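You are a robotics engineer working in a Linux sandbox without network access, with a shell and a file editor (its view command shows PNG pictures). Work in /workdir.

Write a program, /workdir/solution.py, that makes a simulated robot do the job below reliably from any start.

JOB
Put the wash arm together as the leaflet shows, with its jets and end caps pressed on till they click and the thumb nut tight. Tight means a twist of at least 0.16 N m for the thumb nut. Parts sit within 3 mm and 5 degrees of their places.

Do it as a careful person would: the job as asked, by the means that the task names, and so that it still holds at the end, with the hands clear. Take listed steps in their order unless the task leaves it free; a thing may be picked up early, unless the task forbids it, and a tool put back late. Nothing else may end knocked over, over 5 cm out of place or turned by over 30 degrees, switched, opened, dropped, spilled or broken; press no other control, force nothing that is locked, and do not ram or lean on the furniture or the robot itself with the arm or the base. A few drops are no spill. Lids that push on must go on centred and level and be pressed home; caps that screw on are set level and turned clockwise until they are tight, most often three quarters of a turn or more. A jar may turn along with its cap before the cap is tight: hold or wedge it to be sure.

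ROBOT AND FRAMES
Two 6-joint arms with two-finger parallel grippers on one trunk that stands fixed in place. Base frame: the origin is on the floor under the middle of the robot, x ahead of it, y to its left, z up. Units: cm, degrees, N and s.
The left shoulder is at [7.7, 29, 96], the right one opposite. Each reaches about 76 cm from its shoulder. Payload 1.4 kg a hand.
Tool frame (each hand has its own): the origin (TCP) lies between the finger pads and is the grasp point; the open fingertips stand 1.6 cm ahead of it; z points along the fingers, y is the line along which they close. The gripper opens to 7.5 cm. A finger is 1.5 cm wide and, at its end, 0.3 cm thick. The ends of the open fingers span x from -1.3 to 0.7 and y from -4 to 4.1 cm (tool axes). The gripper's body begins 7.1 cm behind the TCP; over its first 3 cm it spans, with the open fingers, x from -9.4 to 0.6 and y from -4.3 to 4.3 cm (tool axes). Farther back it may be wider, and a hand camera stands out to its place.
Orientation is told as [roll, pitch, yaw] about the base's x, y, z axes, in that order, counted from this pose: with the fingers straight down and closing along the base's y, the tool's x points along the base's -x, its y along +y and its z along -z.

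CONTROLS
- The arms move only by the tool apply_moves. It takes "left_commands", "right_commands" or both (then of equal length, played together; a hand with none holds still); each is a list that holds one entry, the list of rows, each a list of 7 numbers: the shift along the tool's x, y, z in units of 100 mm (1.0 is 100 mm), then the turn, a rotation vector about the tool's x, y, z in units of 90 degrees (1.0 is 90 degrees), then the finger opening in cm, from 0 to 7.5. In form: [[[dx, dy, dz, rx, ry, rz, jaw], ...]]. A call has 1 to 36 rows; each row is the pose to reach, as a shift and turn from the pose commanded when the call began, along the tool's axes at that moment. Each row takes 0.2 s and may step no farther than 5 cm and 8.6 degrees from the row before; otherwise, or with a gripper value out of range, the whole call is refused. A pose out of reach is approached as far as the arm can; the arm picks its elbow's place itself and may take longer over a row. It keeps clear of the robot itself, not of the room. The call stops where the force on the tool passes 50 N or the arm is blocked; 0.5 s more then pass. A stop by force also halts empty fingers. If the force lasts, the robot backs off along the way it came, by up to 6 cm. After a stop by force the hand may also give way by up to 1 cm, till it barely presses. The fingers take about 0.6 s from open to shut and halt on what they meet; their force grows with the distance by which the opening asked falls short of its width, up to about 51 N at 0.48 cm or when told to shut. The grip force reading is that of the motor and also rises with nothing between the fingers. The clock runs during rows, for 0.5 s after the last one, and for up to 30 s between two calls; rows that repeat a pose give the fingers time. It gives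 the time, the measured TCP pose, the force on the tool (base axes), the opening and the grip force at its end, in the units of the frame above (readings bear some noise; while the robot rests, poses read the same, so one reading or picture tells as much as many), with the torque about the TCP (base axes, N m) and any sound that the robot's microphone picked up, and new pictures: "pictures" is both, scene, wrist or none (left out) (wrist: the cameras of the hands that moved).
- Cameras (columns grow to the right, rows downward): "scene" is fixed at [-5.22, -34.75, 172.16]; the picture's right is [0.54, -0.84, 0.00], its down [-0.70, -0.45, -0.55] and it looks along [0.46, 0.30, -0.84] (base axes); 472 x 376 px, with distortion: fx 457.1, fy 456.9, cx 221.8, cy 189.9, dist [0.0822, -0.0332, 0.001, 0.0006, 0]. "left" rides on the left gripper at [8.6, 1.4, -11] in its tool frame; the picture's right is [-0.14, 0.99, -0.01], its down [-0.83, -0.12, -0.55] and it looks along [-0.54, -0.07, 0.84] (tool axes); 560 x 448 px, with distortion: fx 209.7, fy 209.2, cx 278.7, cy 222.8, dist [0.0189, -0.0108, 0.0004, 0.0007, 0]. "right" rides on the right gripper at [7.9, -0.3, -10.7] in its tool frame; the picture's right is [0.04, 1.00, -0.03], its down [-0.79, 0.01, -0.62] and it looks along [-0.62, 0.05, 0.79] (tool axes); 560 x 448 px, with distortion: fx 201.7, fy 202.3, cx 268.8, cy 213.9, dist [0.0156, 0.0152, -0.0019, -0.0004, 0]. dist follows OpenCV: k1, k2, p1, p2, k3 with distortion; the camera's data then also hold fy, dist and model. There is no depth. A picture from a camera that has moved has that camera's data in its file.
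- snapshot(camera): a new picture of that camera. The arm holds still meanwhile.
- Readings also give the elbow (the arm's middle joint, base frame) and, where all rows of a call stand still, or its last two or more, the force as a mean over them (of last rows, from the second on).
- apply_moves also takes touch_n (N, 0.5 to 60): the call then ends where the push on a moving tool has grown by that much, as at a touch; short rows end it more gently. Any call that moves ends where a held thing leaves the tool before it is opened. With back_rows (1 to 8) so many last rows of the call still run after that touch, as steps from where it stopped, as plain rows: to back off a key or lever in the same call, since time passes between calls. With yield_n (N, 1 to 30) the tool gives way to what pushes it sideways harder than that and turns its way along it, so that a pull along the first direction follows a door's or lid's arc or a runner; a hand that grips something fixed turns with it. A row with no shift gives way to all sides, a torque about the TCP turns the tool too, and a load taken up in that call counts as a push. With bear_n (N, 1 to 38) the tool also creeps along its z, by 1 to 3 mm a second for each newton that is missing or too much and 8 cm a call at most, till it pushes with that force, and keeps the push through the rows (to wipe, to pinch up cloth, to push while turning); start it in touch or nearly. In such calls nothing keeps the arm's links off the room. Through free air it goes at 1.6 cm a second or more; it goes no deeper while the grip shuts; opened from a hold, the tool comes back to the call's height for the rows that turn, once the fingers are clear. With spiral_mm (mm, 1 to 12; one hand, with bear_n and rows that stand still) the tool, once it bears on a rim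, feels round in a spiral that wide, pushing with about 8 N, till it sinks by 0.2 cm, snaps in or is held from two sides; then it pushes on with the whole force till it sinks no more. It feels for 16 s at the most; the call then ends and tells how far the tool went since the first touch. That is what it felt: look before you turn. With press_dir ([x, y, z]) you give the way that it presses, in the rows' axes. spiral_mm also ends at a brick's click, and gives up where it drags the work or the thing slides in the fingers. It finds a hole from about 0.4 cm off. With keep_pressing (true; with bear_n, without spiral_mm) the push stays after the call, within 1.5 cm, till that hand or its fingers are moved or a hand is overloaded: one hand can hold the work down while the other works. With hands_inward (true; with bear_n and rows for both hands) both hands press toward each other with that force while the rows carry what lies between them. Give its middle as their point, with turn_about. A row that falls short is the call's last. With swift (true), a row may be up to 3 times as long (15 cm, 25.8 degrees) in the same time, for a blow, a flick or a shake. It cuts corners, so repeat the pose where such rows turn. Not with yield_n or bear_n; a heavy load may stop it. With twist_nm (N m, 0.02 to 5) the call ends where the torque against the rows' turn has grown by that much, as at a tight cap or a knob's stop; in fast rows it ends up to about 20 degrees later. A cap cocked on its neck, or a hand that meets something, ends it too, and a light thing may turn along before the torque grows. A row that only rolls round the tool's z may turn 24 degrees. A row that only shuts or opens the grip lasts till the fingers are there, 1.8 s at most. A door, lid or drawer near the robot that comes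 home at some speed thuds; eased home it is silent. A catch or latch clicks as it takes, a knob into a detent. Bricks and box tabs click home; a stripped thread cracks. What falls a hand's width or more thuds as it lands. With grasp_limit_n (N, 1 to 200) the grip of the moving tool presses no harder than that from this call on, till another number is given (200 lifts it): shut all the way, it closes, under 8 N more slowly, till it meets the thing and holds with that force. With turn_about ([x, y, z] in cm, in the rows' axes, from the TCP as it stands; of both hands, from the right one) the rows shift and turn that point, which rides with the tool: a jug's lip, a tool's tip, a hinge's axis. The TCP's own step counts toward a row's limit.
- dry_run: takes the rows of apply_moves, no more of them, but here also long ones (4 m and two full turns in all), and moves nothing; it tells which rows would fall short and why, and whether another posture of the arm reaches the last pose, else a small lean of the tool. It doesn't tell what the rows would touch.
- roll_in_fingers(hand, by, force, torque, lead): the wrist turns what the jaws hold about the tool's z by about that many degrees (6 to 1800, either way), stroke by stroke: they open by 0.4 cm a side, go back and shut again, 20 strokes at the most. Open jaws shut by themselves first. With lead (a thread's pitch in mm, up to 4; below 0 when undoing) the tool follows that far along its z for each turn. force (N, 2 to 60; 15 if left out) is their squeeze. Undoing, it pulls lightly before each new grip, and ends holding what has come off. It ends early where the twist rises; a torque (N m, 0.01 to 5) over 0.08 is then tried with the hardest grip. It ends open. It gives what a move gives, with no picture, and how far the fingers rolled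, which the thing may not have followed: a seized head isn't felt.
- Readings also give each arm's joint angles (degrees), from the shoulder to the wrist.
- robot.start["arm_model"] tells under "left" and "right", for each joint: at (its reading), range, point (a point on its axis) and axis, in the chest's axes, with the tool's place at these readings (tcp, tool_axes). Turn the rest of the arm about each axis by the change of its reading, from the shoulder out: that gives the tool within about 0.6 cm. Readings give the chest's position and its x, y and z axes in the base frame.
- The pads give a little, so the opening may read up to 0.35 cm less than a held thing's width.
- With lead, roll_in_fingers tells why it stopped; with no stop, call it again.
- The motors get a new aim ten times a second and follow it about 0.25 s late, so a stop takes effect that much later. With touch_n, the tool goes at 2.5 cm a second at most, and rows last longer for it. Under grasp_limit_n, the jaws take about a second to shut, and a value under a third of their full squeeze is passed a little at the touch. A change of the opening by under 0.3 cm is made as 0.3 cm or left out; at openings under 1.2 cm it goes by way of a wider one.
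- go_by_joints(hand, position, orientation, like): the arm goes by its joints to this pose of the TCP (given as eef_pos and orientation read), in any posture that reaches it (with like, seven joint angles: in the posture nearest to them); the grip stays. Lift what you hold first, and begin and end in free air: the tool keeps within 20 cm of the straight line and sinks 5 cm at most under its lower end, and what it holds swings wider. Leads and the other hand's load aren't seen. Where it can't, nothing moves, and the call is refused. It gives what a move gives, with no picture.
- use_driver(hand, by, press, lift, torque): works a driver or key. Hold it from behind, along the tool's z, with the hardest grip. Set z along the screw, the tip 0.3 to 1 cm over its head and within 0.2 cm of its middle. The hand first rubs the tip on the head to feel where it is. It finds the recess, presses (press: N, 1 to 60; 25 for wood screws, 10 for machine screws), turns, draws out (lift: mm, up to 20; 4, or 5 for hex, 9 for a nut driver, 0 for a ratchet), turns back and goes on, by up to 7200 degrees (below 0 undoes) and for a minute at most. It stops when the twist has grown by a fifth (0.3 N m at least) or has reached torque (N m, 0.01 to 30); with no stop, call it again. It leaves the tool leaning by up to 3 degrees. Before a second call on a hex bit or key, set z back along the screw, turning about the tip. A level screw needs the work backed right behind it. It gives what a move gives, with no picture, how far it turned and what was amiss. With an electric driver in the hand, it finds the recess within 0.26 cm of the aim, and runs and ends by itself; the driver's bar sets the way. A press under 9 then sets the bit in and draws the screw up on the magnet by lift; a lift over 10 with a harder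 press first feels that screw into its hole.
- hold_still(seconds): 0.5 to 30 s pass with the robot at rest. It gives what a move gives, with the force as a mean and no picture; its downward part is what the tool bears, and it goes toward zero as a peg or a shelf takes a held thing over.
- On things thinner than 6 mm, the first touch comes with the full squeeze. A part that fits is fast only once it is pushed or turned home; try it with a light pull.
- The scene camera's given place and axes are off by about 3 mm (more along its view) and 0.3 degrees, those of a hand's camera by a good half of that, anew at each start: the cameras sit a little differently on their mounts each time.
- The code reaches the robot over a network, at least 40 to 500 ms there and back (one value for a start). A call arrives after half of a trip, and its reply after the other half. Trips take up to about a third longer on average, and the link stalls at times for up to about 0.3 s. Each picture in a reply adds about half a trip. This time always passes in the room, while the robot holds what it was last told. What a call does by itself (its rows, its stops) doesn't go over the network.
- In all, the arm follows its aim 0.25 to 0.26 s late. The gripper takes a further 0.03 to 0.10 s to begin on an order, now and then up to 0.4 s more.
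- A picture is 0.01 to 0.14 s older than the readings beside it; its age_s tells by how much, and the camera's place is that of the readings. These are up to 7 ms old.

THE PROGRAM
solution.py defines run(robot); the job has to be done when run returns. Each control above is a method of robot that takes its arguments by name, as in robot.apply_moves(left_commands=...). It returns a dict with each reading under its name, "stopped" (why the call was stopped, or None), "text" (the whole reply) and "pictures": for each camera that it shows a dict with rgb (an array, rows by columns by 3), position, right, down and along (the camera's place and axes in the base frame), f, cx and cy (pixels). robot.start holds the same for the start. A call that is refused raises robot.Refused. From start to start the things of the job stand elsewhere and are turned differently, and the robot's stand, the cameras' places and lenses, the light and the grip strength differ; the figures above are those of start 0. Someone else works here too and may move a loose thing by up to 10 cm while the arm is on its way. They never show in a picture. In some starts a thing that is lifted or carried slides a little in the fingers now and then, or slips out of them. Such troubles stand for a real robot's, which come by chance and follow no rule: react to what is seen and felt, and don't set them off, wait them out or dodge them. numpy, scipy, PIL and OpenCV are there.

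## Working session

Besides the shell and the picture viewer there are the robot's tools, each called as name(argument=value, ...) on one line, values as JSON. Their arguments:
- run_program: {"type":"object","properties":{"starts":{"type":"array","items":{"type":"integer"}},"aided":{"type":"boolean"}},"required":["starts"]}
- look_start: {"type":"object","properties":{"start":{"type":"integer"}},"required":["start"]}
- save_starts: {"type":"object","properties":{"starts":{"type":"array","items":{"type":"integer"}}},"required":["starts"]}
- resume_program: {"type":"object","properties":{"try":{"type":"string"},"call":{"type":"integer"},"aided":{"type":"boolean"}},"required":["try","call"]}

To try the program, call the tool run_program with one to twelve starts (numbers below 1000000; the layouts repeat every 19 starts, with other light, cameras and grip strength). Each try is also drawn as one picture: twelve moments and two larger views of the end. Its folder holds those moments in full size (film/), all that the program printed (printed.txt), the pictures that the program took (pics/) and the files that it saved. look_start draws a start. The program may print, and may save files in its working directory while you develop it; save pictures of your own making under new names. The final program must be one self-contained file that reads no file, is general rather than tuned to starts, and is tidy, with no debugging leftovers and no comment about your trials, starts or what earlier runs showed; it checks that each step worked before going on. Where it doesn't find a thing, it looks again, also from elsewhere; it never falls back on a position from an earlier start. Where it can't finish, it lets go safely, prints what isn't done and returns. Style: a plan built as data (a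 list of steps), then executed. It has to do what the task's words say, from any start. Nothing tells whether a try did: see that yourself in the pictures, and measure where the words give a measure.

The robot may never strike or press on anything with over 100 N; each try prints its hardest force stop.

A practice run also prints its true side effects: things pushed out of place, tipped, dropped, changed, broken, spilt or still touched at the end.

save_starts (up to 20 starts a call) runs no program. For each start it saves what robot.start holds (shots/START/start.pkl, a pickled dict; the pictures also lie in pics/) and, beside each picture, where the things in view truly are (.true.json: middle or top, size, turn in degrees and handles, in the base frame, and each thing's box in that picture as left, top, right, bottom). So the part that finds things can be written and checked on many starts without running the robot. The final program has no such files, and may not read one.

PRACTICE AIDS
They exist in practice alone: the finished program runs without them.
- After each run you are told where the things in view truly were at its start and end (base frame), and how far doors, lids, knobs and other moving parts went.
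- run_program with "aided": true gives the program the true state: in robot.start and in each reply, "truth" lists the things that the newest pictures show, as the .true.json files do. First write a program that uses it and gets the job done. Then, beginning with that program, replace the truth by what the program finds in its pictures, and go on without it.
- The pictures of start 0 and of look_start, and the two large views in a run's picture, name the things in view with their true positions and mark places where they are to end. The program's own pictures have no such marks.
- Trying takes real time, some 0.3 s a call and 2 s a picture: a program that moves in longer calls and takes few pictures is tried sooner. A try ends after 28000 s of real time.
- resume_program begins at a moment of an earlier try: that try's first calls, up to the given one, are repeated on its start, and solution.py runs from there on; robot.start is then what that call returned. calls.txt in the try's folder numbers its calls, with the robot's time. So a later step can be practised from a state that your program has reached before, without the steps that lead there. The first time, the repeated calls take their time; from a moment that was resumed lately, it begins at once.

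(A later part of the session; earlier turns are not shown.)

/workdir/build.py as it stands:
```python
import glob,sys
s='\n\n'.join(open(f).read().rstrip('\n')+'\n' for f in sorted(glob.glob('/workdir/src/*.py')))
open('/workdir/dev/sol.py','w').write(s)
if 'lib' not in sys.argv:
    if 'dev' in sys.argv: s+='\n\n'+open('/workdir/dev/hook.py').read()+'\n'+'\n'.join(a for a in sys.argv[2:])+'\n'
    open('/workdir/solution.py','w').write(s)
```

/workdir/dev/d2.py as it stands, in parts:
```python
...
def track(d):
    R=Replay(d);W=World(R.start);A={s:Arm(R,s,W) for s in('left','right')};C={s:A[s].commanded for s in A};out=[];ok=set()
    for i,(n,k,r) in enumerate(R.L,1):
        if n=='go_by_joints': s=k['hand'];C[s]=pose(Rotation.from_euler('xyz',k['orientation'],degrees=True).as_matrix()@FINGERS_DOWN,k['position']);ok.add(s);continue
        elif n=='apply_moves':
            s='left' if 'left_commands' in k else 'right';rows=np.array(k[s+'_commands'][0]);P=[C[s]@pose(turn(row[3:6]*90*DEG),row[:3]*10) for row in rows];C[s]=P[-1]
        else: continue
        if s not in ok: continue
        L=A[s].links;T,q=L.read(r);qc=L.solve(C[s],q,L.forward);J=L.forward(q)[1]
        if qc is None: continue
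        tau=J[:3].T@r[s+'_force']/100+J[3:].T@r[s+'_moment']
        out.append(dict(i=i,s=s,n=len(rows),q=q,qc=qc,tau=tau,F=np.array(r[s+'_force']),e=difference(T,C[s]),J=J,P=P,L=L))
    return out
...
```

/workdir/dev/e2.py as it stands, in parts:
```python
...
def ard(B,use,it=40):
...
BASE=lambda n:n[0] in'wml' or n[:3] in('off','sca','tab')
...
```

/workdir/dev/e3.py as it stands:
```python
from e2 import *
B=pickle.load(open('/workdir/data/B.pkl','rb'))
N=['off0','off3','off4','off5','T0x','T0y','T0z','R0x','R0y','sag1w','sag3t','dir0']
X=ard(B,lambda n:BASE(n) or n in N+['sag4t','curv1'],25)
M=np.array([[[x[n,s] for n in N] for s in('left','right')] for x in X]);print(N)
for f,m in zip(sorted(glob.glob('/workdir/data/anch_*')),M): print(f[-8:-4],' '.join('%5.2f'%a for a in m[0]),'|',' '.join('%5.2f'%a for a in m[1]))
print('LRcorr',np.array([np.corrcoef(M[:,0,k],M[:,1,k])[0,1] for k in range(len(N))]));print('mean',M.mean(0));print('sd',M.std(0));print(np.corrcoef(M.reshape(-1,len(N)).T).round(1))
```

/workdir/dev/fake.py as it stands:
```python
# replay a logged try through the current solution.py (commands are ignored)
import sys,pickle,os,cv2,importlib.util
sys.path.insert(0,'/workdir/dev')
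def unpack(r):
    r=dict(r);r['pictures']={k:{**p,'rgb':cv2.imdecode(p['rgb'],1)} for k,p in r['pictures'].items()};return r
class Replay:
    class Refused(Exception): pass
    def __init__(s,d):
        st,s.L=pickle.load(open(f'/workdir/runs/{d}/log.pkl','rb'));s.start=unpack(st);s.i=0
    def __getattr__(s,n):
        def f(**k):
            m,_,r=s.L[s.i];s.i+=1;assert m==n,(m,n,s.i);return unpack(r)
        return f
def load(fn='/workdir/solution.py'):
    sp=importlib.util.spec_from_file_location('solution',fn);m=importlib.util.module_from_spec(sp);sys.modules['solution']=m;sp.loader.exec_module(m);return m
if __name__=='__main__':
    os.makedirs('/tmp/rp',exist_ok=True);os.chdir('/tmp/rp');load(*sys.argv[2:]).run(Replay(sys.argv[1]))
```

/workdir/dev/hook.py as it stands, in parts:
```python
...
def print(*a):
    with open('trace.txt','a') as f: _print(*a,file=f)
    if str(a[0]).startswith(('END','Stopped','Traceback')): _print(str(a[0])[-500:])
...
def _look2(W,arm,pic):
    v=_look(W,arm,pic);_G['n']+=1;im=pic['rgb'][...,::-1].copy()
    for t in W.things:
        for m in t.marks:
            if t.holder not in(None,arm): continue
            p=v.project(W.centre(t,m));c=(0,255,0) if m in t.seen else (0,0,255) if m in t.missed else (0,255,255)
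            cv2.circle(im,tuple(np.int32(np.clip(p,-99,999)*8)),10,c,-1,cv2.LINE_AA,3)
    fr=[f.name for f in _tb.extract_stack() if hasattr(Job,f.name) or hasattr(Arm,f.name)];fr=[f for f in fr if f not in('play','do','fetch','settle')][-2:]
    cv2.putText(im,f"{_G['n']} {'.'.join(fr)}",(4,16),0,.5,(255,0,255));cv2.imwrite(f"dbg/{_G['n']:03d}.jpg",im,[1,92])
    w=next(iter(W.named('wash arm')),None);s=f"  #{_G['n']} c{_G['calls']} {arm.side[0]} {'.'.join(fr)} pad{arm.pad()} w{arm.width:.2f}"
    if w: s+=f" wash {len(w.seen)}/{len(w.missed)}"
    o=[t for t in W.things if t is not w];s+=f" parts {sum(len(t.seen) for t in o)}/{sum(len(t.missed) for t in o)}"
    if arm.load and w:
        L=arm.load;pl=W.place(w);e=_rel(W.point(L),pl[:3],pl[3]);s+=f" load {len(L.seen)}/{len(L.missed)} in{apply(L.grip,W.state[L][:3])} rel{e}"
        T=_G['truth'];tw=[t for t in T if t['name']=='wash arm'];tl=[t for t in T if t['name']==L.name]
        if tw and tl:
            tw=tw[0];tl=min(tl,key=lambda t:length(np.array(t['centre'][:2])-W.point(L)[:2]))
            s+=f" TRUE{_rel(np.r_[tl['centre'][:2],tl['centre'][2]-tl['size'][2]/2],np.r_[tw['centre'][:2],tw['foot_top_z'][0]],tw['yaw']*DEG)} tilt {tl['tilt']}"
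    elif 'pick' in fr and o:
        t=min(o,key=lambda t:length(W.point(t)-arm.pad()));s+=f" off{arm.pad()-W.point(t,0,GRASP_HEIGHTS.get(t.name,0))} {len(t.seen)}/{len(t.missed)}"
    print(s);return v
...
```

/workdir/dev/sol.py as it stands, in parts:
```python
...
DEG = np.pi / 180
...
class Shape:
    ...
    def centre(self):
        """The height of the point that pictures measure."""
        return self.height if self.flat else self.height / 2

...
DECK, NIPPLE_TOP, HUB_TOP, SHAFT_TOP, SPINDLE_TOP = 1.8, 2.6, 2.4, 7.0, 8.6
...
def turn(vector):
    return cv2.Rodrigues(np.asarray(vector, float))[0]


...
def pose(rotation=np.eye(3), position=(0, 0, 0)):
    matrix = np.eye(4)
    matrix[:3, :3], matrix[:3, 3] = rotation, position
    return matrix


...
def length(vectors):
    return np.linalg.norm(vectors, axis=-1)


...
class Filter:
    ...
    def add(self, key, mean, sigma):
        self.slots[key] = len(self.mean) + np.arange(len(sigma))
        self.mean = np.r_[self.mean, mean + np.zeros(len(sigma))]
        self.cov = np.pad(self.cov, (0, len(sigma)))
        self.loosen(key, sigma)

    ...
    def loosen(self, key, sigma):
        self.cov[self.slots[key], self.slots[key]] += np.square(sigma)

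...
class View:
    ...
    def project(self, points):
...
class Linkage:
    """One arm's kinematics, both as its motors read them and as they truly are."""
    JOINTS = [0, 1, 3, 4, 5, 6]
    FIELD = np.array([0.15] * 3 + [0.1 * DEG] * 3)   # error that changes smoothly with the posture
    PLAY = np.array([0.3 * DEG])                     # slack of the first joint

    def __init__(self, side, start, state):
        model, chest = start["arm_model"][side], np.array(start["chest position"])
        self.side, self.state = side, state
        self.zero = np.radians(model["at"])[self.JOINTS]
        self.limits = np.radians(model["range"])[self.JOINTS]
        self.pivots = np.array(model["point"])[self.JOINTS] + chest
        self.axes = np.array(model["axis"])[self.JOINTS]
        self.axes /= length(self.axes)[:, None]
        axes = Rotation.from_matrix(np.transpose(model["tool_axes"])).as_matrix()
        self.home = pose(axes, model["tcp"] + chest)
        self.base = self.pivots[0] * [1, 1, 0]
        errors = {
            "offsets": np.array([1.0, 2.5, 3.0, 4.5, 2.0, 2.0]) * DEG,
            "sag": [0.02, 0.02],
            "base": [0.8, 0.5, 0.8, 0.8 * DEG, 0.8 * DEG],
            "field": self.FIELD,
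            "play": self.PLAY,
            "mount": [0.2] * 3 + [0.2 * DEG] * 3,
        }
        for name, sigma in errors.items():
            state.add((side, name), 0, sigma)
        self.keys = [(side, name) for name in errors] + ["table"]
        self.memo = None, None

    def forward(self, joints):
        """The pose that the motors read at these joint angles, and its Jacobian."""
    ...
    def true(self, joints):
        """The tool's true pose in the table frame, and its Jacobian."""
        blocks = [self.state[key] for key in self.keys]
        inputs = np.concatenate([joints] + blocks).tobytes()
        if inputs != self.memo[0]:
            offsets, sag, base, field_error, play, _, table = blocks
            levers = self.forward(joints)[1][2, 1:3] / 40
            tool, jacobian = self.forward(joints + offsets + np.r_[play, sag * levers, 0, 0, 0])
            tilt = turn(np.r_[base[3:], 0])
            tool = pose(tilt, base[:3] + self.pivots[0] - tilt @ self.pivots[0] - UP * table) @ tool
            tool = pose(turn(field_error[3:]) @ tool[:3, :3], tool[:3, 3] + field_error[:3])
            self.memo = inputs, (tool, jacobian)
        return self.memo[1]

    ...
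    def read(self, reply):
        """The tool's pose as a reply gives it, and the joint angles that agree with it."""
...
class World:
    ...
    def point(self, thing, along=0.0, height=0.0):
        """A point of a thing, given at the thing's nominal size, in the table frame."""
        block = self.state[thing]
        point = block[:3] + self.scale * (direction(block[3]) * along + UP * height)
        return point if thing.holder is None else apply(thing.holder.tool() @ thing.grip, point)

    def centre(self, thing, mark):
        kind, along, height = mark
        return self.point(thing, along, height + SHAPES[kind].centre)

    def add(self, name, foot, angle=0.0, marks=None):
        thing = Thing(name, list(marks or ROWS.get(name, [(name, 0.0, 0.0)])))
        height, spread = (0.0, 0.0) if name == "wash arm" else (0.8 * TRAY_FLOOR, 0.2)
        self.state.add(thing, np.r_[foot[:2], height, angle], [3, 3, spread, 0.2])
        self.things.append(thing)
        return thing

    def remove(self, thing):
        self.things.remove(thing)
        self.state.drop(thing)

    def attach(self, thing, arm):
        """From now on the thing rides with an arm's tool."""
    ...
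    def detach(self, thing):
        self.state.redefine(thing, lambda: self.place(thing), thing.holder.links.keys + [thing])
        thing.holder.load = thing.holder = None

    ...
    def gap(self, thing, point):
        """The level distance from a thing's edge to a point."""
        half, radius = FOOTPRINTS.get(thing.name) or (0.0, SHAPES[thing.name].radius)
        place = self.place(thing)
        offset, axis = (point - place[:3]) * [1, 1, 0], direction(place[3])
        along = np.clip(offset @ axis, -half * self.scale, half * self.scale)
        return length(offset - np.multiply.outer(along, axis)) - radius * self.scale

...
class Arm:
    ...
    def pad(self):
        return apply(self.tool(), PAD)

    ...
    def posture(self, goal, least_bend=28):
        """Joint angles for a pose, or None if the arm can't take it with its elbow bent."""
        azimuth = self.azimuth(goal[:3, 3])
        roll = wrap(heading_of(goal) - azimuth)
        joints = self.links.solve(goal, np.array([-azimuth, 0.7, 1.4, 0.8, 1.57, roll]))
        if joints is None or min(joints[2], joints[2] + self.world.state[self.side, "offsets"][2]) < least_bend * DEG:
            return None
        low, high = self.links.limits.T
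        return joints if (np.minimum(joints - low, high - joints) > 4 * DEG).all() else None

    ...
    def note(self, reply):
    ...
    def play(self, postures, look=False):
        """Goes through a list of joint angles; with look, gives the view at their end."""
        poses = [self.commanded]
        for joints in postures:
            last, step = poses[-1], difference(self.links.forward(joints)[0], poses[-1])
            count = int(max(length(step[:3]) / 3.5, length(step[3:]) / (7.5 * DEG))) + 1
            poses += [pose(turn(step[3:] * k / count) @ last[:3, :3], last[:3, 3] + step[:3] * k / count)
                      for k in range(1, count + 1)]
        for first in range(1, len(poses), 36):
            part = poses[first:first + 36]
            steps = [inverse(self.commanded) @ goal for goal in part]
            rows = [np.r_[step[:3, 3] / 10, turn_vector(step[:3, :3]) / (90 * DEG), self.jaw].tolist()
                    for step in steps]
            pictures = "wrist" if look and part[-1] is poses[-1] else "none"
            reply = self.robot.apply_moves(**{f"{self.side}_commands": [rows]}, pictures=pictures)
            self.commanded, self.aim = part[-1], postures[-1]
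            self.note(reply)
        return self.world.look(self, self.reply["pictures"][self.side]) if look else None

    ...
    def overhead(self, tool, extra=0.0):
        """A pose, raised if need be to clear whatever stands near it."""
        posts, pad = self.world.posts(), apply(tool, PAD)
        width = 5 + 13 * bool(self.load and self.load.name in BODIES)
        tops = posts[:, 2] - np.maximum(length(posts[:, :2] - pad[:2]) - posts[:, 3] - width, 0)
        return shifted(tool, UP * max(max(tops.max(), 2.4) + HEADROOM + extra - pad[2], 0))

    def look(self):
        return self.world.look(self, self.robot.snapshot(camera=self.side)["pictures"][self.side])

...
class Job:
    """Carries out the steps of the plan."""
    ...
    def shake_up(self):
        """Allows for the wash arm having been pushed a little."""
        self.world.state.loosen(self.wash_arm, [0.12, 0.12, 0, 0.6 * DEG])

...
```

View /workdir/start0/pics/000_scene.png

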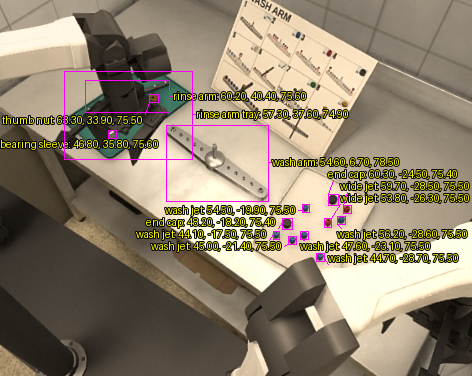

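```bash
cd /workdir/dev && cat > e4.py <<'EOF'
from e2 import *
B=pickle.load(open('/workdir/data/B.pkl','rb'))
for N in (['R6x','R6y','R6z','T0x','T0y','T0z','R0x','R0y','sag1w','sag2t','sag3t','sag4t','dir0','curv1'],
          ['R6x','R6y','R6z','T0x','T0y','T0z','R0x','R0y','sag1t','sag2t','sag3t','sag4t','dir0','T6x','T6y','T6z'],
          ['R6x','R6y','R6z','T0x','T0y','T0z','R0x','R0y','sag1t','sag2t','dir0','T6x','T6y','T6z'],
          ['T0x','T0y','T0z','R0x','R0y','sag1t','sag2t','sag3t','sag4t','dir0','T6x','T6y','T6z'],
          ):
    X=ard(B,lambda n:BASE(n) or n in N,20)
EOF
time python3 e4.py; cat e1.py; cat c1.py
```

```text
LL -7028 medres 0.23 R0x=0.32(+0.18) R0y=0.96(-0.84) R6y=0.18 R6z=0.42 T0x=1.02 T0y=0.24 T0z=0.23 curv1=0.66 dir0=0.15(-0.14) la=0.35 lxy=0.03 lz=0.03 mR=0.08 mT=0.17 off0=0.42(+0.18) off1=0.60 off2=0.45 off3=2.52 off4=1.23 off5=1.47 sag1w=0.76(-0.61) sag2t=0.07 sag3t=2.10(-1.28) scale=0.13 w0=0.08 w1=0.03 w2=0.03 w3=0.04 w4=0.06 wT=0.02
LL -7066 medres 0.23 R0x=0.30(+0.18) R0y=0.99(-0.86) R6y=0.06 R6z=0.34 T0x=1.02 T0y=0.24 T0z=0.26 T6y=0.05 T6z=0.22 dir0=0.15(-0.13) la=0.35 lxy=0.03 lz=0.02 mR=0.13 mT=0.14 off0=0.43(+0.19) off1=0.57 off2=0.52 off3=2.54 off4=1.21 off5=1.47 sag1t=0.78(-0.64) sag3t=2.95 scale=0.11 w0=0.08 w1=0.03 w2=0.04 w3=0.04 w4=0.05 wT=0.02
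LL -7090 medres 0.24 R0x=0.30(+0.18) R0y=0.98(-0.86) R6y=0.09 R6z=0.41 T0x=1.01 T0y=0.23 T0z=0.30 T6x=0.12 T6y=0.02 T6z=0.22 dir0=0.15(-0.13) la=0.35 lxy=0.03 lz=0.02 mR=0.10 mT=0.12 off0=0.43(+0.19) off1=0.56 off2=0.51 off3=2.55 off4=1.19 off5=1.47 sag1t=0.77(-0.65) scale=0.11 w0=0.08 w1=0.02 w2=0.05 w3=0.07 w4=0.05 wT=0.02
LL -7068 medres 0.23 R0x=0.29(+0.17) R0y=0.98(-0.85) T0x=1.02 T0y=0.23 T0z=0.26 T6y=0.06 T6z=0.23 dir0=0.15(-0.13) la=0.35 lxy=0.03 lz=0.02 mR=0.24 mT=0.13 off0=0.44(+0.18) off1=0.57 off2=0.52 off3=2.54 off4=1.22 off5=1.47 sag1t=0.77(-0.63) sag3t=3.08 scale=0.11 w0=0.08 w1=0.03 w2=0.04 w3=0.04 w4=0.05 wT=0.02
# truth-anchored measurement extraction -> /workdir/data/anch_RUN.pkl
from fake import *
from sol import *
import types,glob
np.set_printoptions(suppress=True,linewidth=200,precision=2)
def replies(d):
    st,L=pickle.load(open(f'/workdir/runs/{d}/log.pkl','rb'))
    if isinstance(L[0],dict): return st,(l['r'] for l in L)
    return unpack(st),(unpack(l[2]) for l in L)
def anchor(d):
    st,RR=replies(d);Linkage.FIELD=np.array([.35]*3+[.3*DEG]*3)
    W=World(st);robot=types.SimpleNamespace(start=st);arms={s:Arm(robot,s,W) for s in('left','right')};out=[];known={};RR=list(RR)
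    w=[t for r in RR for t in r.get('truth',[]) if t['name']=='wash arm'][0];S=w['size'][0]/35;z0=w['foot_top_z'][0]
    W.state.observe(lambda:W.state['table'],['table'],z0,.03);W.state.observe(lambda:W.state['scale'],['scale'],S,.001)
    W.find_bars=W.find_parts=lambda *a:None;W.settle_levels=lambda:None
    last={}
    ob=W.state.observe
    def spy(f,keys,m,s):
        fit=ob(f,keys,m,s)
        if 'scale' in keys: last.update(px=np.array(m),sig=np.array(s),fit=fit)
        return fit
    W.state.observe=spy;pr=W.predictor
    def spy2(a,v,marks): last['marks']=marks;return pr(a,v,marks)
    W.predictor=spy2
    for n,r in enumerate(RR+[st]):
      for s,A in arms.items():
        prev=A.joints
        if s+'_width' in r and np.abs(A.links.read(r)[1]-prev).max()>1e-3:
            try: A.note({**r,'stopped':None,'text':''})
            except Trouble: pass
            A.step=A.joints-prev
        if s+'_width' in r: A.width=r[s+'_width']
        if s not in r['pictures'] or 'truth' not in r: continue
        for t in W.things[:]: W.remove(t)
        T=r['truth'];on=[t for t in T if t['name'] in SHAPES and abs(t['foot_top_z'][0]-z0-1.8*S)<.15]
        for t in T:
            if t['name'] not in SHAPES and t['name'] not in ROWS or t['tilt']>1: continue
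            z=t['foot_top_z'][0]-z0;lv=min((0,.4,1.8*S),key=lambda l:abs(l-z))
            if abs(lv-z)>.15 or (length(A.pad()[:2]-t['centre'][:2])<1.5 and A.reply[s+'_gripper_force']>20 and A.width>1): continue
            a=(t['yaw']-90*(t['name']=='rinse arm'))*DEG;th=Thing(t['name'],list(ROWS.get(t['name'],[(t['name'],0.,0.)])));th.trust=8;th.key=(t['name'],*t['centre'],t['yaw'])
            W.state.add(th,np.r_[t['centre'][:2],lv,a],[.04,.04,.01,.3*DEG]);W.things.append(th);th.p0=W.state[th].copy()
            if th.name=='wash arm': th.marks=[m for m in th.marks if all(length(W.centre(th,m)[:2]-o['centre'][:2])>1 for o in on)]
        last.clear();v=W.look(A,r['pictures'][s])
        if 'px' not in last: continue
        M=[(t.key,t.p0,m,p,sg[0]) for (t,m),p,sg,f in zip(last['marks'],last['px'],last['sig'],last['fit']) if f]
        v.colour=v.shade=v.free=None
        out.append(dict(n=n,s=s,start=r is st,q=A.joints,step=getattr(A,'step',np.zeros(6)),F=A.reply[s+'_force'],tool=shifted(A.tool(),UP*(W.state['table'][0]-z0)),mount=A.mount(),bracket=A.bracket,view=v,M=M,missed=sum(len(t.missed) for t in W.things),field=W.state[s,'field'].copy()))
    P={s:{k[1]:W.state[k].copy() for k in A.links.keys[:-1]} for s,A in arms.items()}
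    st={k:v for k,v in st.items() if k!='pictures'}
    pickle.dump((st,z0,S,P,out),open(f'/workdir/data/anch_{d}.pkl','wb'))
    print(d,len(out),'seen',sum(len(o['M']) for o in out),'missed',sum(o['missed'] for o in out),'bad',[o['n'] for o in out if o['missed']>len(o['M'])],'start',[(len(o['M']),o['missed'],(o['field']/Linkage.FIELD*.33).round(1).tolist()) for o in out if o['start']],flush=True)
if __name__=='__main__':
    for d in sys.argv[1:]: anchor(d)
import sys,pickle,time,types;sys.path.insert(0,'/workdir/dev')
from sol import *
from plot import grid
np.set_printoptions(suppress=True,linewidth=200,precision=2)
def draw(W,v,rgb):
    im=cv2.resize(rgb[...,::-1],None,fx=1.,fy=1.)
    for t in W.things:
        for m in t.marks:
            p=v.project(W.centre(t,m));c=(0,255,0) if m in t.seen else (0,0,255) if m in t.missed else (0,255,255)
            cv2.circle(im,tuple(np.int32(p*8)),12,c,-1,cv2.LINE_AA,3)
            if t.name not in ROWS: cv2.putText(im,t.name.split()[-1][0] if 'jet' not in t.name else t.name[1],tuple(np.int32(p+6)),0,.4,c)
    return im
def compare(W,TR):
    A=[];B=[];false=[];T=list(TR)
    for t in sorted(W.things,key=lambda t:-t.trust):
        p=W.point(t);c=[u for u in T if u['name']==t.name and np.hypot(*(p[:2]-u['centre'][:2]))<3]
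        if c: u=min(c,key=lambda u:np.hypot(*(p[:2]-u['centre'][:2])));T.remove(u);A.append(complex(*p[:2]));B.append(complex(*u['centre'][:2]))
        else: false.append((t.name.split()[-1],*map(int,p[:2]),round(float(t.trust),1)))
    A,B=np.array(A),np.array(B)
    if len(A)<3: return 'FAIL',false
    k=np.polyfit(A,B,1);e=abs(np.polyval(k,A)-B)
    w=[u for u in TR if u['name']=='wash arm'][0]
    return 'missing',[u['name'] for u in T],'false',false,'err %.2f max %.2f mapscale %.3f s %.3f/%.3f table %.2f'%(e.mean(),e.max(),abs(k[0]),W.scale*abs(k[0]),w['size'][0]/35,W.state['table'][0]-w['foot_top_z'][0]),'lev',''.join('?' if t.level is None else str(int(t.level>0)) for t in W.things)
if __name__=='__main__':
  for k in eval(sys.argv[1]):
    st,L=pickle.load(open(f'/workdir/runs/010_start{k}/log.pkl','rb'));robot=types.SimpleNamespace(start=st)
    W=World(st);arms={s:Arm(robot,s,W) for s in('left','right')};TR={};ims=[];t0=time.time();when={}
    for l in L:
        A=arms[l['side']];A.note(l['r'])
        if l['r']['pictures']:
            for t in l['r']['truth']:
                if t['name'] in SHAPES or t['name'] in ROWS: TR[t['name'],tuple(t['centre'])]=t
            v=W.look(A,l['r']['pictures'][l['side']]);ims.append(draw(W,v,l['r']['pictures'][l['side']]['rgb']))
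            for n in ROWS:
                if W.named(n): when.setdefault(n[0],len(ims))
            if len(ims)==10: print(k,'survey',when,*compare(W,TR.values()))
    print(k,'end %.1fs'%((time.time()-t0)/len(ims)),*compare(W,TR.values()))
    if len(sys.argv)>2: grid([ims[i] for i in eval(sys.argv[2])],3)
real	0m32.037s
user	1m3.026s
sys	0m0.629s
```

```bash
cd /workdir/dev && python3 e3.py | cut -c1-170 | head -40
```

```text
LL -7029 medres 0.23 R0x=0.31(+0.18) R0y=0.96(-0.83) T0x=1.02 T0y=0.24 T0z=0.24 curv1=0.66 dir0=0.15(-0.14) la=0.35 lxy=0.03 lz=0.03 mR=0.27 mT=0.17 off0=0.42(+0.17) off1
['off0', 'off3', 'off4', 'off5', 'T0x', 'T0y', 'T0z', 'R0x', 'R0y', 'sag1w', 'sag3t', 'dir0']
1000  0.86 -2.00  2.43  0.46 -0.73 -0.11  0.01 -0.25 -1.26 -0.52 -1.30 -0.11 |  0.22  5.87 -1.21  0.80  2.19 -0.64  0.04  0.76 -0.80 -2.59  0.92 -0.30
1001 -0.46  1.39 -1.27  0.44  0.47  0.08 -0.22  0.34 -0.52 -0.43 -1.32 -0.18 |  0.34 -1.27  0.18 -1.48 -0.37 -0.04 -0.03  0.33 -0.58 -0.61 -1.73 -0.10
1002  0.43  1.69  1.19  1.69  0.88  0.03 -0.05  0.01 -0.87 -0.56 -1.80 -0.19 |  0.54 -0.30  1.89  0.93 -0.13  0.20  0.25  0.26 -0.46 -0.32 -1.01 -0.15
1003  0.02 -2.91 -0.65  0.12 -1.20  0.04  0.19  0.25 -0.61 -0.62 -1.80 -0.14 |  0.53  0.96  1.49  2.86  0.51  0.03 -0.17  0.28 -1.11 -0.65 -1.59 -0.17
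1004  0.07  2.33 -1.08  1.24  0.96  0.25 -0.20  0.26 -0.81 -0.43 -0.59 -0.10 |  0.71  0.95  2.06  2.51  0.38 -0.12 -0.04  0.22 -0.06 -0.55 -0.91 -0.16
1005 -0.08  3.63 -0.13  1.50  1.64  0.22 -0.23  0.07 -0.74 -0.42 -2.53 -0.11 | -0.53  1.09 -1.75 -2.53  0.74 -0.08 -0.16  0.16 -0.41 -0.50  0.42 -0.18
1009  0.06 -0.87 -0.26 -0.77 -0.34  0.04 -0.03  0.13 -0.73 -0.40 -1.38 -0.13 |  0.21  1.03  0.91  0.08  0.49  0.04  0.06 -0.00 -0.73 -0.65 -1.22 -0.12
1010  0.63 -0.30  2.38 -1.55 -0.05 -0.31  0.01 -0.06 -0.44 -0.28 -1.54 -0.16 |  0.10 -1.52 -0.32  0.30 -0.43 -0.31 -0.17  0.54 -0.72 -0.67 -0.76 -0.14
1011  0.34  0.99  1.18  0.09  0.50 -0.16 -0.09  0.11 -0.79 -0.46 -1.55 -0.16 |  0.34  0.37  0.29  0.62  0.24 -0.29 -0.26  0.62 -1.00 -0.76 -0.50 -0.17
1012 -0.07  3.15 -0.27 -0.15  1.61 -0.05 -0.33  0.13 -1.16 -0.46 -1.66 -0.16 |  0.86  0.36  2.37 -0.09  0.15  0.16  0.02  0.11 -0.35 -0.97 -2.31 -0.14
1013  0.28 -0.84  0.36  3.64 -0.24  0.23 -0.01 -0.02 -0.76 -0.37 -0.70 -0.17 |  0.06 -5.05 -0.59  2.35 -1.64 -0.55  0.11  0.52 -0.75 -0.27 -1.34 -0.11
1015  0.24 -1.60  0.32 -1.29 -0.69 -0.10  0.08  0.38 -0.81 -0.53 -2.14 -0.19 |  0.09 -1.04 -0.18  0.85 -0.46 -0.04 -0.03  0.38 -1.27 -1.03 -2.31 -0.18
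art7  0.50  6.11 -0.52 -0.95  2.41  0.54 -0.15 -0.11 -0.53 -0.35 -4.15 -0.08 |  0.03  3.33 -0.43  0.69  1.36 -0.20 -0.33 -0.11 -1.51 -0.51 -2.92 -0.04
rt11 -0.04 -1.64 -0.45  1.71 -0.82  0.23  0.16  0.08  0.01 -0.38 -1.15 -0.11 | -0.00 -5.53  0.50 -0.37 -2.12  0.14 -0.03  0.43 -0.67 -0.65 -0.38 -0.14
rt17 -0.09  3.69 -0.32  1.44  1.54  0.21 -0.33  0.03 -1.03 -0.48 -4.10 -0.13 | -0.80  1.51 -1.92 -2.61  0.65  0.07 -0.20 -0.06 -0.73 -0.77 -3.62 -0.16
art2 -0.14 -0.99 -0.38 -0.92 -0.40  0.04 -0.06  0.14 -0.98 -0.50 -0.73 -0.12 |  0.20  1.24  0.95  0.21  0.54  0.11 -0.21 -0.04 -0.83 -0.27 -1.31 -0.04
art3  0.75 -0.35  2.55 -1.53 -0.26 -0.29 -0.08 -0.11 -0.85 -0.58 -1.36 -0.08 | -0.02 -1.33 -0.43  0.27 -0.39 -0.18 -0.13  0.22 -0.90 -0.42 -1.42 -0.10
art8  0.02 -2.02  0.12 -1.03 -0.96 -0.04  0.07 -0.02 -1.90 -1.01 -0.86 -0.05 | -0.06 -0.70  0.07  0.55 -0.62 -0.16 -0.34  0.56 -2.25 -0.67 -2.52 -0.10
LRcorr [ 0.03  0.29 -0.3   0.01  0.35  0.15  0.03 -0.21  0.42  0.07  0.48  0.19]
mean [[ 0.18  0.52  0.29  0.23  0.24  0.05 -0.07  0.08 -0.82 -0.49 -1.7  -0.13]
 [ 0.16 -0.    0.22  0.33  0.06 -0.1  -0.09  0.29 -0.84 -0.71 -1.36 -0.14]]
sd [[0.34 2.41 1.15 1.38 1.03 0.21 0.15 0.16 0.38 0.15 0.98 0.04]
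 [0.39 2.55 1.2  1.44 0.97 0.23 0.15 0.25 0.47 0.5  1.1  0.06]]
[[ 1.  -0.   0.9  0.2 -0.  -0.1  0.3 -0.2  0.1 -0.   0.1  0. ]
 [-0.   1.  -0.2  0.   1.   0.2 -0.5 -0.2  0.  -0.3 -0.3 -0.2]
 [ 0.9 -0.2  1.   0.2 -0.2 -0.   0.3 -0.3  0.1  0.2  0.   0.1]
 [ 0.2  0.   0.2  1.   0.   0.   0.   0.2  0.   0.   0.1 -0.1]
 [-0.   1.  -0.2  0.   1.   0.2 -0.5 -0.2  0.  -0.2 -0.3 -0.2]
 [-0.1  0.2 -0.   0.   0.2  1.  -0.  -0.5  0.2  0.4 -0.4  0.3]
 [ 0.3 -0.5  0.3  0.  -0.5 -0.   1.   0.   0.4 -0.1  0.3 -0.2]
 [-0.2 -0.2 -0.3  0.2 -0.2 -0.5  0.   1.  -0.  -0.5  0.4 -0.5]
 [ 0.1  0.   0.1  0.   0.   0.2  0.4 -0.   1.   0.2  0.2 -0.3]
 [-0.  -0.3  0.2  0.  -0.2  0.4 -0.1 -0.5  0.2  1.  -0.3  0.5]
 [ 0.1 -0.3  0.   0.1 -0.3 -0.4  0.3  0.4  0.2 -0.3  1.  -0.4]
 [ 0.  -0.2  0.1 -0.1 -0.2  0.3 -0.2 -0.5 -0.3  0.5 -0.4  1. ]]
```

```bash
cd /workdir && python3 - <<'EOF'
import re
p='src/4_model.py';s=open(p).read()
s=s.replace('''    FIELD = np.array([0.15] * 3 + [0.1 * DEG] * 3)   # error that changes smoothly with the posture
    PLAY = np.array([0.3 * DEG])                     # slack of the first joint
''','''    FIELD = np.array([0.09] * 3 + [0.08 * DEG] * 3)  # error that changes smoothly with the posture
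    PLAY = np.array([0.18 * DEG])                    # slack of the first joint
''')
old=s[s.index('        errors = {'):s.index('        self.keys =')]
s=s.replace(old,'''        errors = {
            "offsets": (0, np.radians([0.25, 0.7, 0.6, 3.2, 1.6, 1.8])),
            "sag": (np.radians([-0.65, 0, -0.7, 0]), np.radians([0.6, 0.2, 0.8, 0.3])),
            "base": ([0, 0, 0, 0.2 * DEG, -0.85 * DEG], [0.3, 0.3, 0.3, 0.3 * DEG, 0.55 * DEG]),
            "field": (0, self.FIELD),
            "play": (0, self.PLAY),
            "mount": (0, [0.2] * 3 + [0.2 * DEG] * 3),
        }
        for name, (mean, sigma) in errors.items():
            state.add((side, name), mean, sigma)
''')
old=s[s.index('            levers = self.forward'):s.index('            tool = pose(turn(field_error')]
s=s.replace(old,'''            sags = sag * self.forward(joints)[1][2, 1:5] / 40
            # The readings make up for the wrist's offsets where the tool is straight ahead.
            tool, jacobian = self.forward(joints + offsets + np.r_[play + 0.3 * offsets[4], sags, 0])
            shift, tilt = base[:3] + [23.5 * offsets[3], 0, -table[0]], turn(np.r_[base[3:], 0])
            tool = pose(tilt, shift + self.pivots[0] - tilt @ self.pivots[0]) @ tool
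''')
open(p,'w').write(s)
p='src/6_arm.py';s=open(p).read()
s=s.replace('''        if joints is None or min(joints[2], joints[2] + self.world.state[self.side, "offsets"][2]) < least_bend * DEG:''','''        if joints is None or joints[2] < least_bend * DEG:''')
open(p,'w').write(s)
EOF
python3 build.py lib; cd dev; python3 - <<'EOF'
from fake import *
from sol import *
import glob,json
np.set_printoptions(suppress=True,linewidth=200,precision=1)
for f in sorted(glob.glob('/workdir/shots/*/start.pkl')):
    st=pickle.load(open(f,'rb'))
    class R: start=st
    J=Job(R)
    for A in J.arms:
        g=A.overhead(A.tool(),6)
        if A.posture(g) is None: print(f,A.side,A.joints/DEG,A.pad())
print(A.links.limits/DEG)
T=[t for f in glob.glob('/workdir/shots/*/pics/*scene.true.json') for t in (lambda d:d if isinstance(d,list) else d.get('things'))(json.load(open(f)))]
print(len(T),{(t['name'],round(t['tilt'])) for t in T if t.get('tilt',0)>1})
EOF
time python3 c1.py "[1000,1001,1002,1003,1004,1005,1009,1010,1011,1012,1013,1015]" | cut -c1-220
```

```text
/workdir/shots/0/start.pkl right [-36.1   5.7  87.5  86.1  90.9 -35.8] [ 25.3 -47.8  27.8]
/workdir/shots/10/start.pkl left [38.4  5.8 87.  86.8 89.5 38.2] [24.6 11.4 27.9]
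/workdir/shots/1006/start.pkl left [23.2  3.3 89.  87.4 90.5 23.2] [27.6 18.9 28.3]
/workdir/shots/1016/start.pkl right [43.1 15.6 79.5 85.  90.4 42.8] [26.4 -6.9 26.2]
/workdir/shots/1017/start.pkl right [39.7  8.  87.  84.8 89.5 39.4] [ 25.  -10.3  27. ]
/workdir/shots/12/start.pkl right [-32.8   5.   90.3  84.7  91.  -32.9] [ 25.9 -46.2  27. ]
/workdir/shots/14/start.pkl right [ 2.  -4.  98.7 85.3 89.4  2. ] [ 26.6 -29.   27.3]
[[-148.  173.]
 [ -88.  118.]
 [   2.  175.]
 [ -88.   88.]
 [   2.  178.]
 [-118.  118.]]
640 set()
1000 survey {'r': 1, 'w': 4} missing ['bearing sleeve', 'thrust ring', 'wash jet', 'wash jet', 'wide jet'] false [] err 0.05 max 0.11 mapscale 1.006 s 1.060/1.060 table -0.13 lev 11?1?????1Traceback (most recent call last):
  File "/workdir/dev/c1.py", line 29, in <module>
    A=arms[l['side']];A.note(l['r'])
                      ~~~~~~^^^^^^^^
  File "/workdir/dev/sol.py", line 931, in note
    raise Trouble(reply["stopped"] or f"the {self.side} hand fell short")
sol.Trouble: the right hand fell short

real	0m9.600s
user	0m9.669s
sys	0m0.235s
```

```bash
cd /workdir && cat > dev/rp.py <<'EOF'
# perception-only replay of logged runs: rp.py [-v] RUN...
from fake import *
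from sol import *
np.set_printoptions(suppress=True,linewidth=200,precision=2)
def replay(d,verbose,stop=None):
    R=Replay(d);J=Job(R);W=J.world;n=0;os.makedirs('/workdir/runs/999_rp/dbg',exist_ok=True);errs=[];tot=np.zeros(4,int)
    def look(A,r):
        nonlocal n;n+=1;pic=r['pictures'][A.side]
        if n==stop: raise StopIteration(J,A,r)
        v=W.look(A,pic);im=pic['rgb'][...,::-1].copy()
        for t in W.things:
            for m in t.marks:
                c=(0,255,0) if m in t.seen else (0,0,255) if m in t.missed else (0,255,255)
                cv2.circle(im,tuple(np.int32(np.clip(v.project(W.centre(t,m)),-99,999)*8)),10,c,-1,cv2.LINE_AA,3)
        cv2.imwrite(f'/workdir/runs/999_rp/dbg/{n:03d}.jpg',im);w=J.wash_arm;o=[t for t in W.things if t is not w]
        s=f'#{n} {A.side[0]} {A.pad().round(1)} parts {sum(len(t.seen) for t in o)}/{sum(len(t.missed) for t in o)} of {len(o)}';tw=[t for t in r.get('truth',[]) if t['name']=='wash arm']
        if w:
            s+=f' wash {len(w.seen)}/{len(w.missed)}';tot[:]+=[len(w.seen),len(w.missed),sum(len(t.seen) for t in o),sum(len(t.missed) for t in o)]
            if tw: e=W.point(w)[:2]-tw[0]['centre'][:2];errs.append(length(e));s+=f" err{e} z{W.state['table'][0]-tw[0]['foot_top_z'][0]:.2f} s{W.scale/tw[0]['size'][0]*35:.3f}"
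        if verbose: print(s)
    for A in J.arms: look(A,R.start)
    for name,k,r in R.L:
        r=unpack(r);A=J.left if 'left_commands' in k or 'left' in (k.get('hand'),k.get('camera')) else J.right
        if name!='snapshot': A.note({**r,'stopped':None,'text':''})
        if name=='apply_moves': A.jaw=k[A.side+'_commands'][0][-1][6]
        if A.load and (A.jaw>0 or A.width<.5):
            p=A.load;W.detach(p);w=J.wash_arm
            if W.gap(w,W.point(p))<0:
                m=min(w.marks,key=lambda m:length(W.point(w,m[1])-W.point(p)))
                if length((W.point(w,m[1])-W.point(p))[:2])<.5: w.marks=[x for x in w.marks if x!=m]+[(p.name,m[1],DECK)]
                W.remove(p);J.shake_up()
            else: W.state.loosen(p,[.1,.1,.3,0]);p.level=None
        if name=='snapshot' and A.jaw==0 and A.width>1 and not A.load:
            p=min((t for t in W.things if t is not J.wash_arm),key=lambda t:length(W.point(t)-A.pad()));W.state.loosen(p,[.15,.15,0,.02]);look(A,r)
            if p in W.things: W.attach(p,A)
        elif r['pictures']:
            if A.load and A.reply[A.side+'_force'][2]>3: J.shake_up()
            look(A,r)
    print(d,'pics',n,'wash err med %.2f max %.2f'%(np.median(errs or [0]),max(errs or [0])),tot,'things',len(W.things),flush=True)
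if __name__=='__main__':
    for d in sys.argv[1:]:
        if d!='-v': replay(d,'-v' in sys.argv)
EOF
cd dev; python3 rp.py -v 015_start11 | head -40; python3 rp.py -v 015_start17 | head -50
```

```text
#1 l [28.5 43.1 22.1] parts 1/0 of 1
#2 r [ 23.7 -49.1  21.9] parts 1/0 of 2
#3 l [35.4 17.9 17.7] parts 2/0 of 4 wash 9/1 err[-0.32 -0.22] z-1.26 s1.009
#4 l [44.7  4.2 15.7] parts 4/0 of 7 wash 10/0 err[-0.32 -0.3 ] z-0.62 s0.995
#5 l [33.8 30.9 16.4] parts 9/1 of 8 wash 6/0 err[-0.12 -0.5 ] z-0.36 s0.994
#6 l [41.7 34.3 16.9] parts 6/1 of 8 wash 5/0 err[-0.15 -0.42] z-0.35 s0.994
#7 l [35.2 18.9 16.8] parts 7/0 of 8 wash 10/0 err[-0.16 -0.43] z-0.34 s0.995
#8 r [ 34.2 -21.5  16. ] parts 6/0 of 10 wash 8/2 err[-6.73 -5.25] z-0.10 s1.000
#9 r [ 41.7 -24.9  12.1] parts 5/1 of 10 wash 2/7 err[-6.58 -4.93] z-0.40 s1.001
#10 r [33.6 -8.7 12.4] parts 1/1 of 9 wash 4/6 err[-6.43 -5.01] z-0.41 s1.000
#11 r [ 33.8 -31.4  13.5] parts 8/2 of 16 wash 2/3 err[-6.54 -5.2 ] z-0.25 s1.000
#12 r [ 30.4 -18.7  13.6] parts 6/1 of 11 wash 9/1 err[-6.7  -5.27] z-0.36 s1.002
#13 r [ 48.5 -17.1  11.6] parts 2/0 of 11 wash 0/8 err[-6.7  -5.27] z-0.36 s1.002
#14 l [33.2 40.6 17.4] parts 8/2 of 11 wash 0/0 err[-6.71 -5.27] z-0.38 s1.001
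#15 l [34.4 31.9 16.8] parts 9/1 of 11 wash 3/2 err[-6.33 -5.12] z-0.45 s1.004
#16 l [49.8 26.6 17. ] parts 5/0 of 11 wash 0/3 err[-6.33 -5.12] z-0.46 s1.004
#17 l [34.5 30.1 16.8] parts 10/0 of 11 wash 3/2 err[-6.3  -5.26] z-0.37 s1.004
#18 l [42.8 34.5 17. ] parts 6/1 of 11 wash 0/2 err[-6.3  -5.25] z-0.36 s1.005
#19 l [35.7 18.7 16.7] parts 7/0 of 11 wash 6/4 err[-6.23 -5.4 ] z-0.19 s1.003
#20 l [32.7 40.2 16.7] parts 8/2 of 11 wash 0/0 err[-6.23 -5.39] z-0.19 s1.004
#21 l [34.3 32.4 16.8] parts 9/1 of 11 wash 3/2 err[-6.21 -5.37] z-0.21 s1.004
#22 l [49.7 26.7 17. ] parts 5/0 of 11 wash 0/3 err[-6.21 -5.38] z-0.22 s1.005
#23 r [ 31.9 -21.6  14.2] parts 5/2 of 11 wash 9/1 err[-6.19 -5.32] z-0.20 s1.005
#24 r [ 37.2 -28.4   2.8] parts 1/0 of 7 wash 0/5 err[-6.2  -5.33] z-0.23 s1.005
#25 r [ 37.1 -28.4   6.3] parts 3/1 of 9 wash 0/5 err[-6.24 -5.36] z-0.25 s1.004
#26 r [ 51.1 -27.6   0.8] parts 0/0 of 8 wash 0/0 err[-6.24 -5.36] z-0.25 s1.004
#27 r [ 51.  -27.7   3.9] parts 1/0 of 9 wash 0/0 err[-6.24 -5.36] z-0.25 s1.004
#28 r [ 32.1 -21.7  13.9] parts 5/2 of 11 wash 9/1 err[-6.24 -5.33] z-0.27 s1.004
#29 r [ 41.4 -24.9  12.8] parts 6/1 of 11 wash 5/4 err[-3.18  0.3 ] z-0.21 s1.003
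#30 r [ 42.5 -29.3   3. ] parts 0/1 of 7 wash 0/0 err[-3.18  0.3 ] z-0.21 s1.003
#31 r [ 42.8 -28.7   0.7] parts 0/0 of 6 wash 0/0 err[-3.18  0.3 ] z-0.21 s1.003
#32 r [ 42.7 -28.7   4.3] parts 1/0 of 6 wash 0/0 err[-3.18  0.3 ] z-0.21 s1.003
#33 r [ 51.  -27.3   2.6] parts 1/0 of 6 wash 0/0 err[-3.18  0.3 ] z-0.21 s1.003
#34 r [ 50.9 -27.4   5.3] parts 1/0 of 6 wash 0/0 err[-3.26  0.25] z-0.28 s1.003
#35 r [ 51.5 -27.9   2.3] parts 0/1 of 6 wash 0/0 err[-3.26  0.25] z-0.28 s1.003
#36 r [ 51.3 -27.9   5.6] parts 2/0 of 7 wash 0/0 err[-3.26  0.25] z-0.27 s1.003
#37 r [ 42.2 -28.9   2.9] parts 1/2 of 7 wash 0/0 err[-3.25  0.28] z-0.41 s1.003
#38 r [ 42.2 -28.7   0.9] parts 1/1 of 6 wash 0/0 err[-3.26  0.27] z-0.40 s1.003
#39 r [ 42.7 -28.6  -0.5] parts 0/2 of 6 wash 0/0 err[-3.26  0.27] z-0.40 s1.003
#40 r [ 42.7 -28.7  -0.5] parts 0/1 of 5 wash 0/0 err[-3.26  0.27] z-0.40 s1.003
#1 l [35.2 23.3 24. ] parts 8/0 of 3 wash 10/0 err[ 0.85 -1.02] z-1.13 s1.044
#2 r [26.5 -6.9 23.1] parts 8/0 of 11 wash 6/0 err[ 0.96 -0.56] z-0.09 s1.006
#3 l [41.7 14.7 15.9] parts 4/0 of 11 wash 10/0 err[ 0.73 -0.54] z-0.08 s1.006
#4 l [31.5 41.4 16.6] parts 9/0 of 12 wash 5/0 err[ 0.23 -0.17] z-0.03 s1.006
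#5 l [38.  44.8 16.6] parts 10/0 of 12 wash 3/0 err[ 0.15 -0.15] z0.08 s1.004
#6 l [34.8 29.3 16.6] parts 9/1 of 12 wash 10/0 err[ 0.11 -0.18] z0.15 s1.003
#7 r [ 26.2 -11.3  17.2] parts 9/0 of 13 wash 4/0 err[ 0.06 -0.05] z0.30 s0.999
#8 r [ 37.3 -15.7  17.2] parts 9/0 of 14 wash 7/0 err[-0.01 -0.01] z0.24 s1.001
#9 l [ 27.  -12.2   5. ] parts 8/1 of 15 wash 0/0 err[-0.04 -0.04] z0.21 s1.002
#10 l [ 26.8 -12.    8.6] parts 8/0 of 14 wash 0/0 err[-0.02 -0.04] z0.24 s1.003
#11 l [ 31.  -12.4   5.4] parts 8/0 of 14 wash 0/0 err[-0.05 -0.04] z0.25 s1.002
#12 l [ 30.8 -11.7   2.6] parts 9/0 of 14 wash 0/0 err[-0.11 -0.05] z0.23 s1.001
#13 l [ 30.7 -11.2   5.8] parts 9/0 of 14 wash 0/0 err[-0.1  -0.05] z0.23 s1.001
#14 l [ 25.7 -13.6   5.1] parts 9/0 of 14 wash 0/0 err[-0.11 -0.05] z0.23 s1.001
#15 l [ 25.7 -14.    3.1] parts 9/0 of 14 wash 0/0 err[-0.1  -0.05] z0.25 s1.001
#16 l [ 25.9 -14.    1.3] parts 8/0 of 14 wash 0/0 err[-0.09 -0.04] z0.24 s1.001
#17 l [ 25.9 -14.    1.3] parts 9/0 of 14 wash 0/0 err[-0.09 -0.04] z0.24 s1.001
#18 l [42.2 19.8  6.4] parts 1/0 of 14 wash 10/0 err[-0.09 -0.04] z0.27 s1.001
#19 l [42.  20.   3.7] parts 1/0 of 14 wash 8/0 err[-0.1  -0.05] z0.28 s1.000
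#20 l [42.1 20.   3.7] parts 1/0 of 14 wash 8/0 err[-0.09 -0.05] z0.29 s1.000
#21 l [41.5 20.2  2.6] parts 1/0 of 14 wash 8/1 err[-0.12 -0.01] z0.28 s1.001
#22 l [41.1 20.3  4.1] parts 0/0 of 13 wash 10/0 err[-0.11 -0.03] z0.28 s1.001
#23 l [ 30.6 -14.    6.3] parts 9/0 of 13 wash 0/0 err[-0.11 -0.03] z0.28 s1.001
#24 l [ 30.1 -14.3   3.1] parts 9/0 of 13 wash 0/0 err[-0.13 -0.03] z0.27 s1.001
#25 l [ 30.  -14.2   1.4] parts 8/0 of 13 wash 0/0 err[-0.13 -0.03] z0.27 s1.001
#26 l [ 30.1 -14.3   1.1] parts 6/1 of 13 wash 0/0 err[-0.12 -0.04] z0.29 s1.001
#27 l [ 30.2 -14.    1.1] parts 6/1 of 13 wash 0/0 err[-0.13 -0.04] z0.29 s1.000
#28 l [ 30.2 -14.    1.1] parts 8/0 of 13 wash 0/0 err[-0.13 -0.04] z0.29 s1.000
#29 l [41.8 22.3  6.3] parts 4/0 of 13 wash 9/0 err[-0.15 -0.01] z0.29 s1.001
#30 l [41.8 22.8  3.5] parts 3/0 of 13 wash 7/0 err[-0.14  0.  ] z0.29 s1.000
#31 l [41.9 22.7  3.5] parts 3/0 of 13 wash 7/0 err[-0.14  0.  ] z0.29 s1.000
#32 l [41.3 22.8  2.4] parts 3/0 of 13 wash 3/4 err[ 0.18 -0.1 ] z0.32 s1.001
#33 l [40.8 22.9  4.2] parts 2/1 of 12 wash 9/0 err[-0.01 -0.02] z0.32 s1.001
#34 l [ 38.1 -16.2   6.6] parts 7/0 of 12 wash 0/0 err[-0.03 -0.01] z0.30 s1.001
#35 l [ 37.3 -16.3   3.2] parts 6/0 of 12 wash 0/0 err[-0.05 -0.01] z0.28 s1.001
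#36 l [ 37.4 -16.1   1.3] parts 7/0 of 12 wash 0/0 err[-0.04 -0.01] z0.29 s1.001
#37 l [ 37.4 -16.1   1.3] parts 5/1 of 12 wash 0/0 err[-0.04 -0.01] z0.29 s1.001
#38 l [41.7 25.   6.3] parts 5/1 of 12 wash 7/0 err[-0.04  0.  ] z0.28 s1.001
#39 l [41.8 25.4  3.7] parts 6/0 of 12 wash 6/0 err[-0.04 -0.  ] z0.29 s1.001
#40 l [41.7 25.3  3.6] parts 5/1 of 12 wash 6/0 err[-0.04  0.  ] z0.29 s1.001
#41 l [41.1 25.3  2.6] parts 5/1 of 12 wash 2/4 err[0.17 0.  ] z0.30 s1.001
#42 l [40.7 25.4  4.5] parts 3/2 of 11 wash 7/0 err[-0.02  0.06] z0.31 s1.001
#43 r [ 36.3 -22.6   6.7] parts 7/0 of 11 wash 1/4 err[-0.01  0.05] z0.34 s1.001
#44 r [ 35.9 -22.5  10.1] parts 7/0 of 11 wash 2/3 err[0.   0.06] z0.37 s1.000
#45 r [ 36.2 -20.9   7.6] parts 7/0 of 11 wash 1/4 err[-0.01  0.07] z0.36 s1.000
#46 r [ 35.9 -20.8   4.4] parts 7/0 of 11 wash 2/1 err[-0.    0.06] z0.37 s1.000
#47 r [ 35.6 -20.9   8.2] parts 7/0 of 11 wash 4/1 err[-0.02  0.06] z0.37 s1.000
#48 r [ 41.5 -23.7   7.2] parts 6/0 of 11 wash 0/0 err[-0.02  0.04] z0.37 s1.000
#49 r [ 42.1 -24.1   4.1] parts 4/0 of 11 wash 0/0 err[-0.02  0.05] z0.36 s1.000
#50 r [ 42.  -24.    1.9] parts 4/0 of 11 wash 0/0 err[-0.02  0.05] z0.37 s1.000
```

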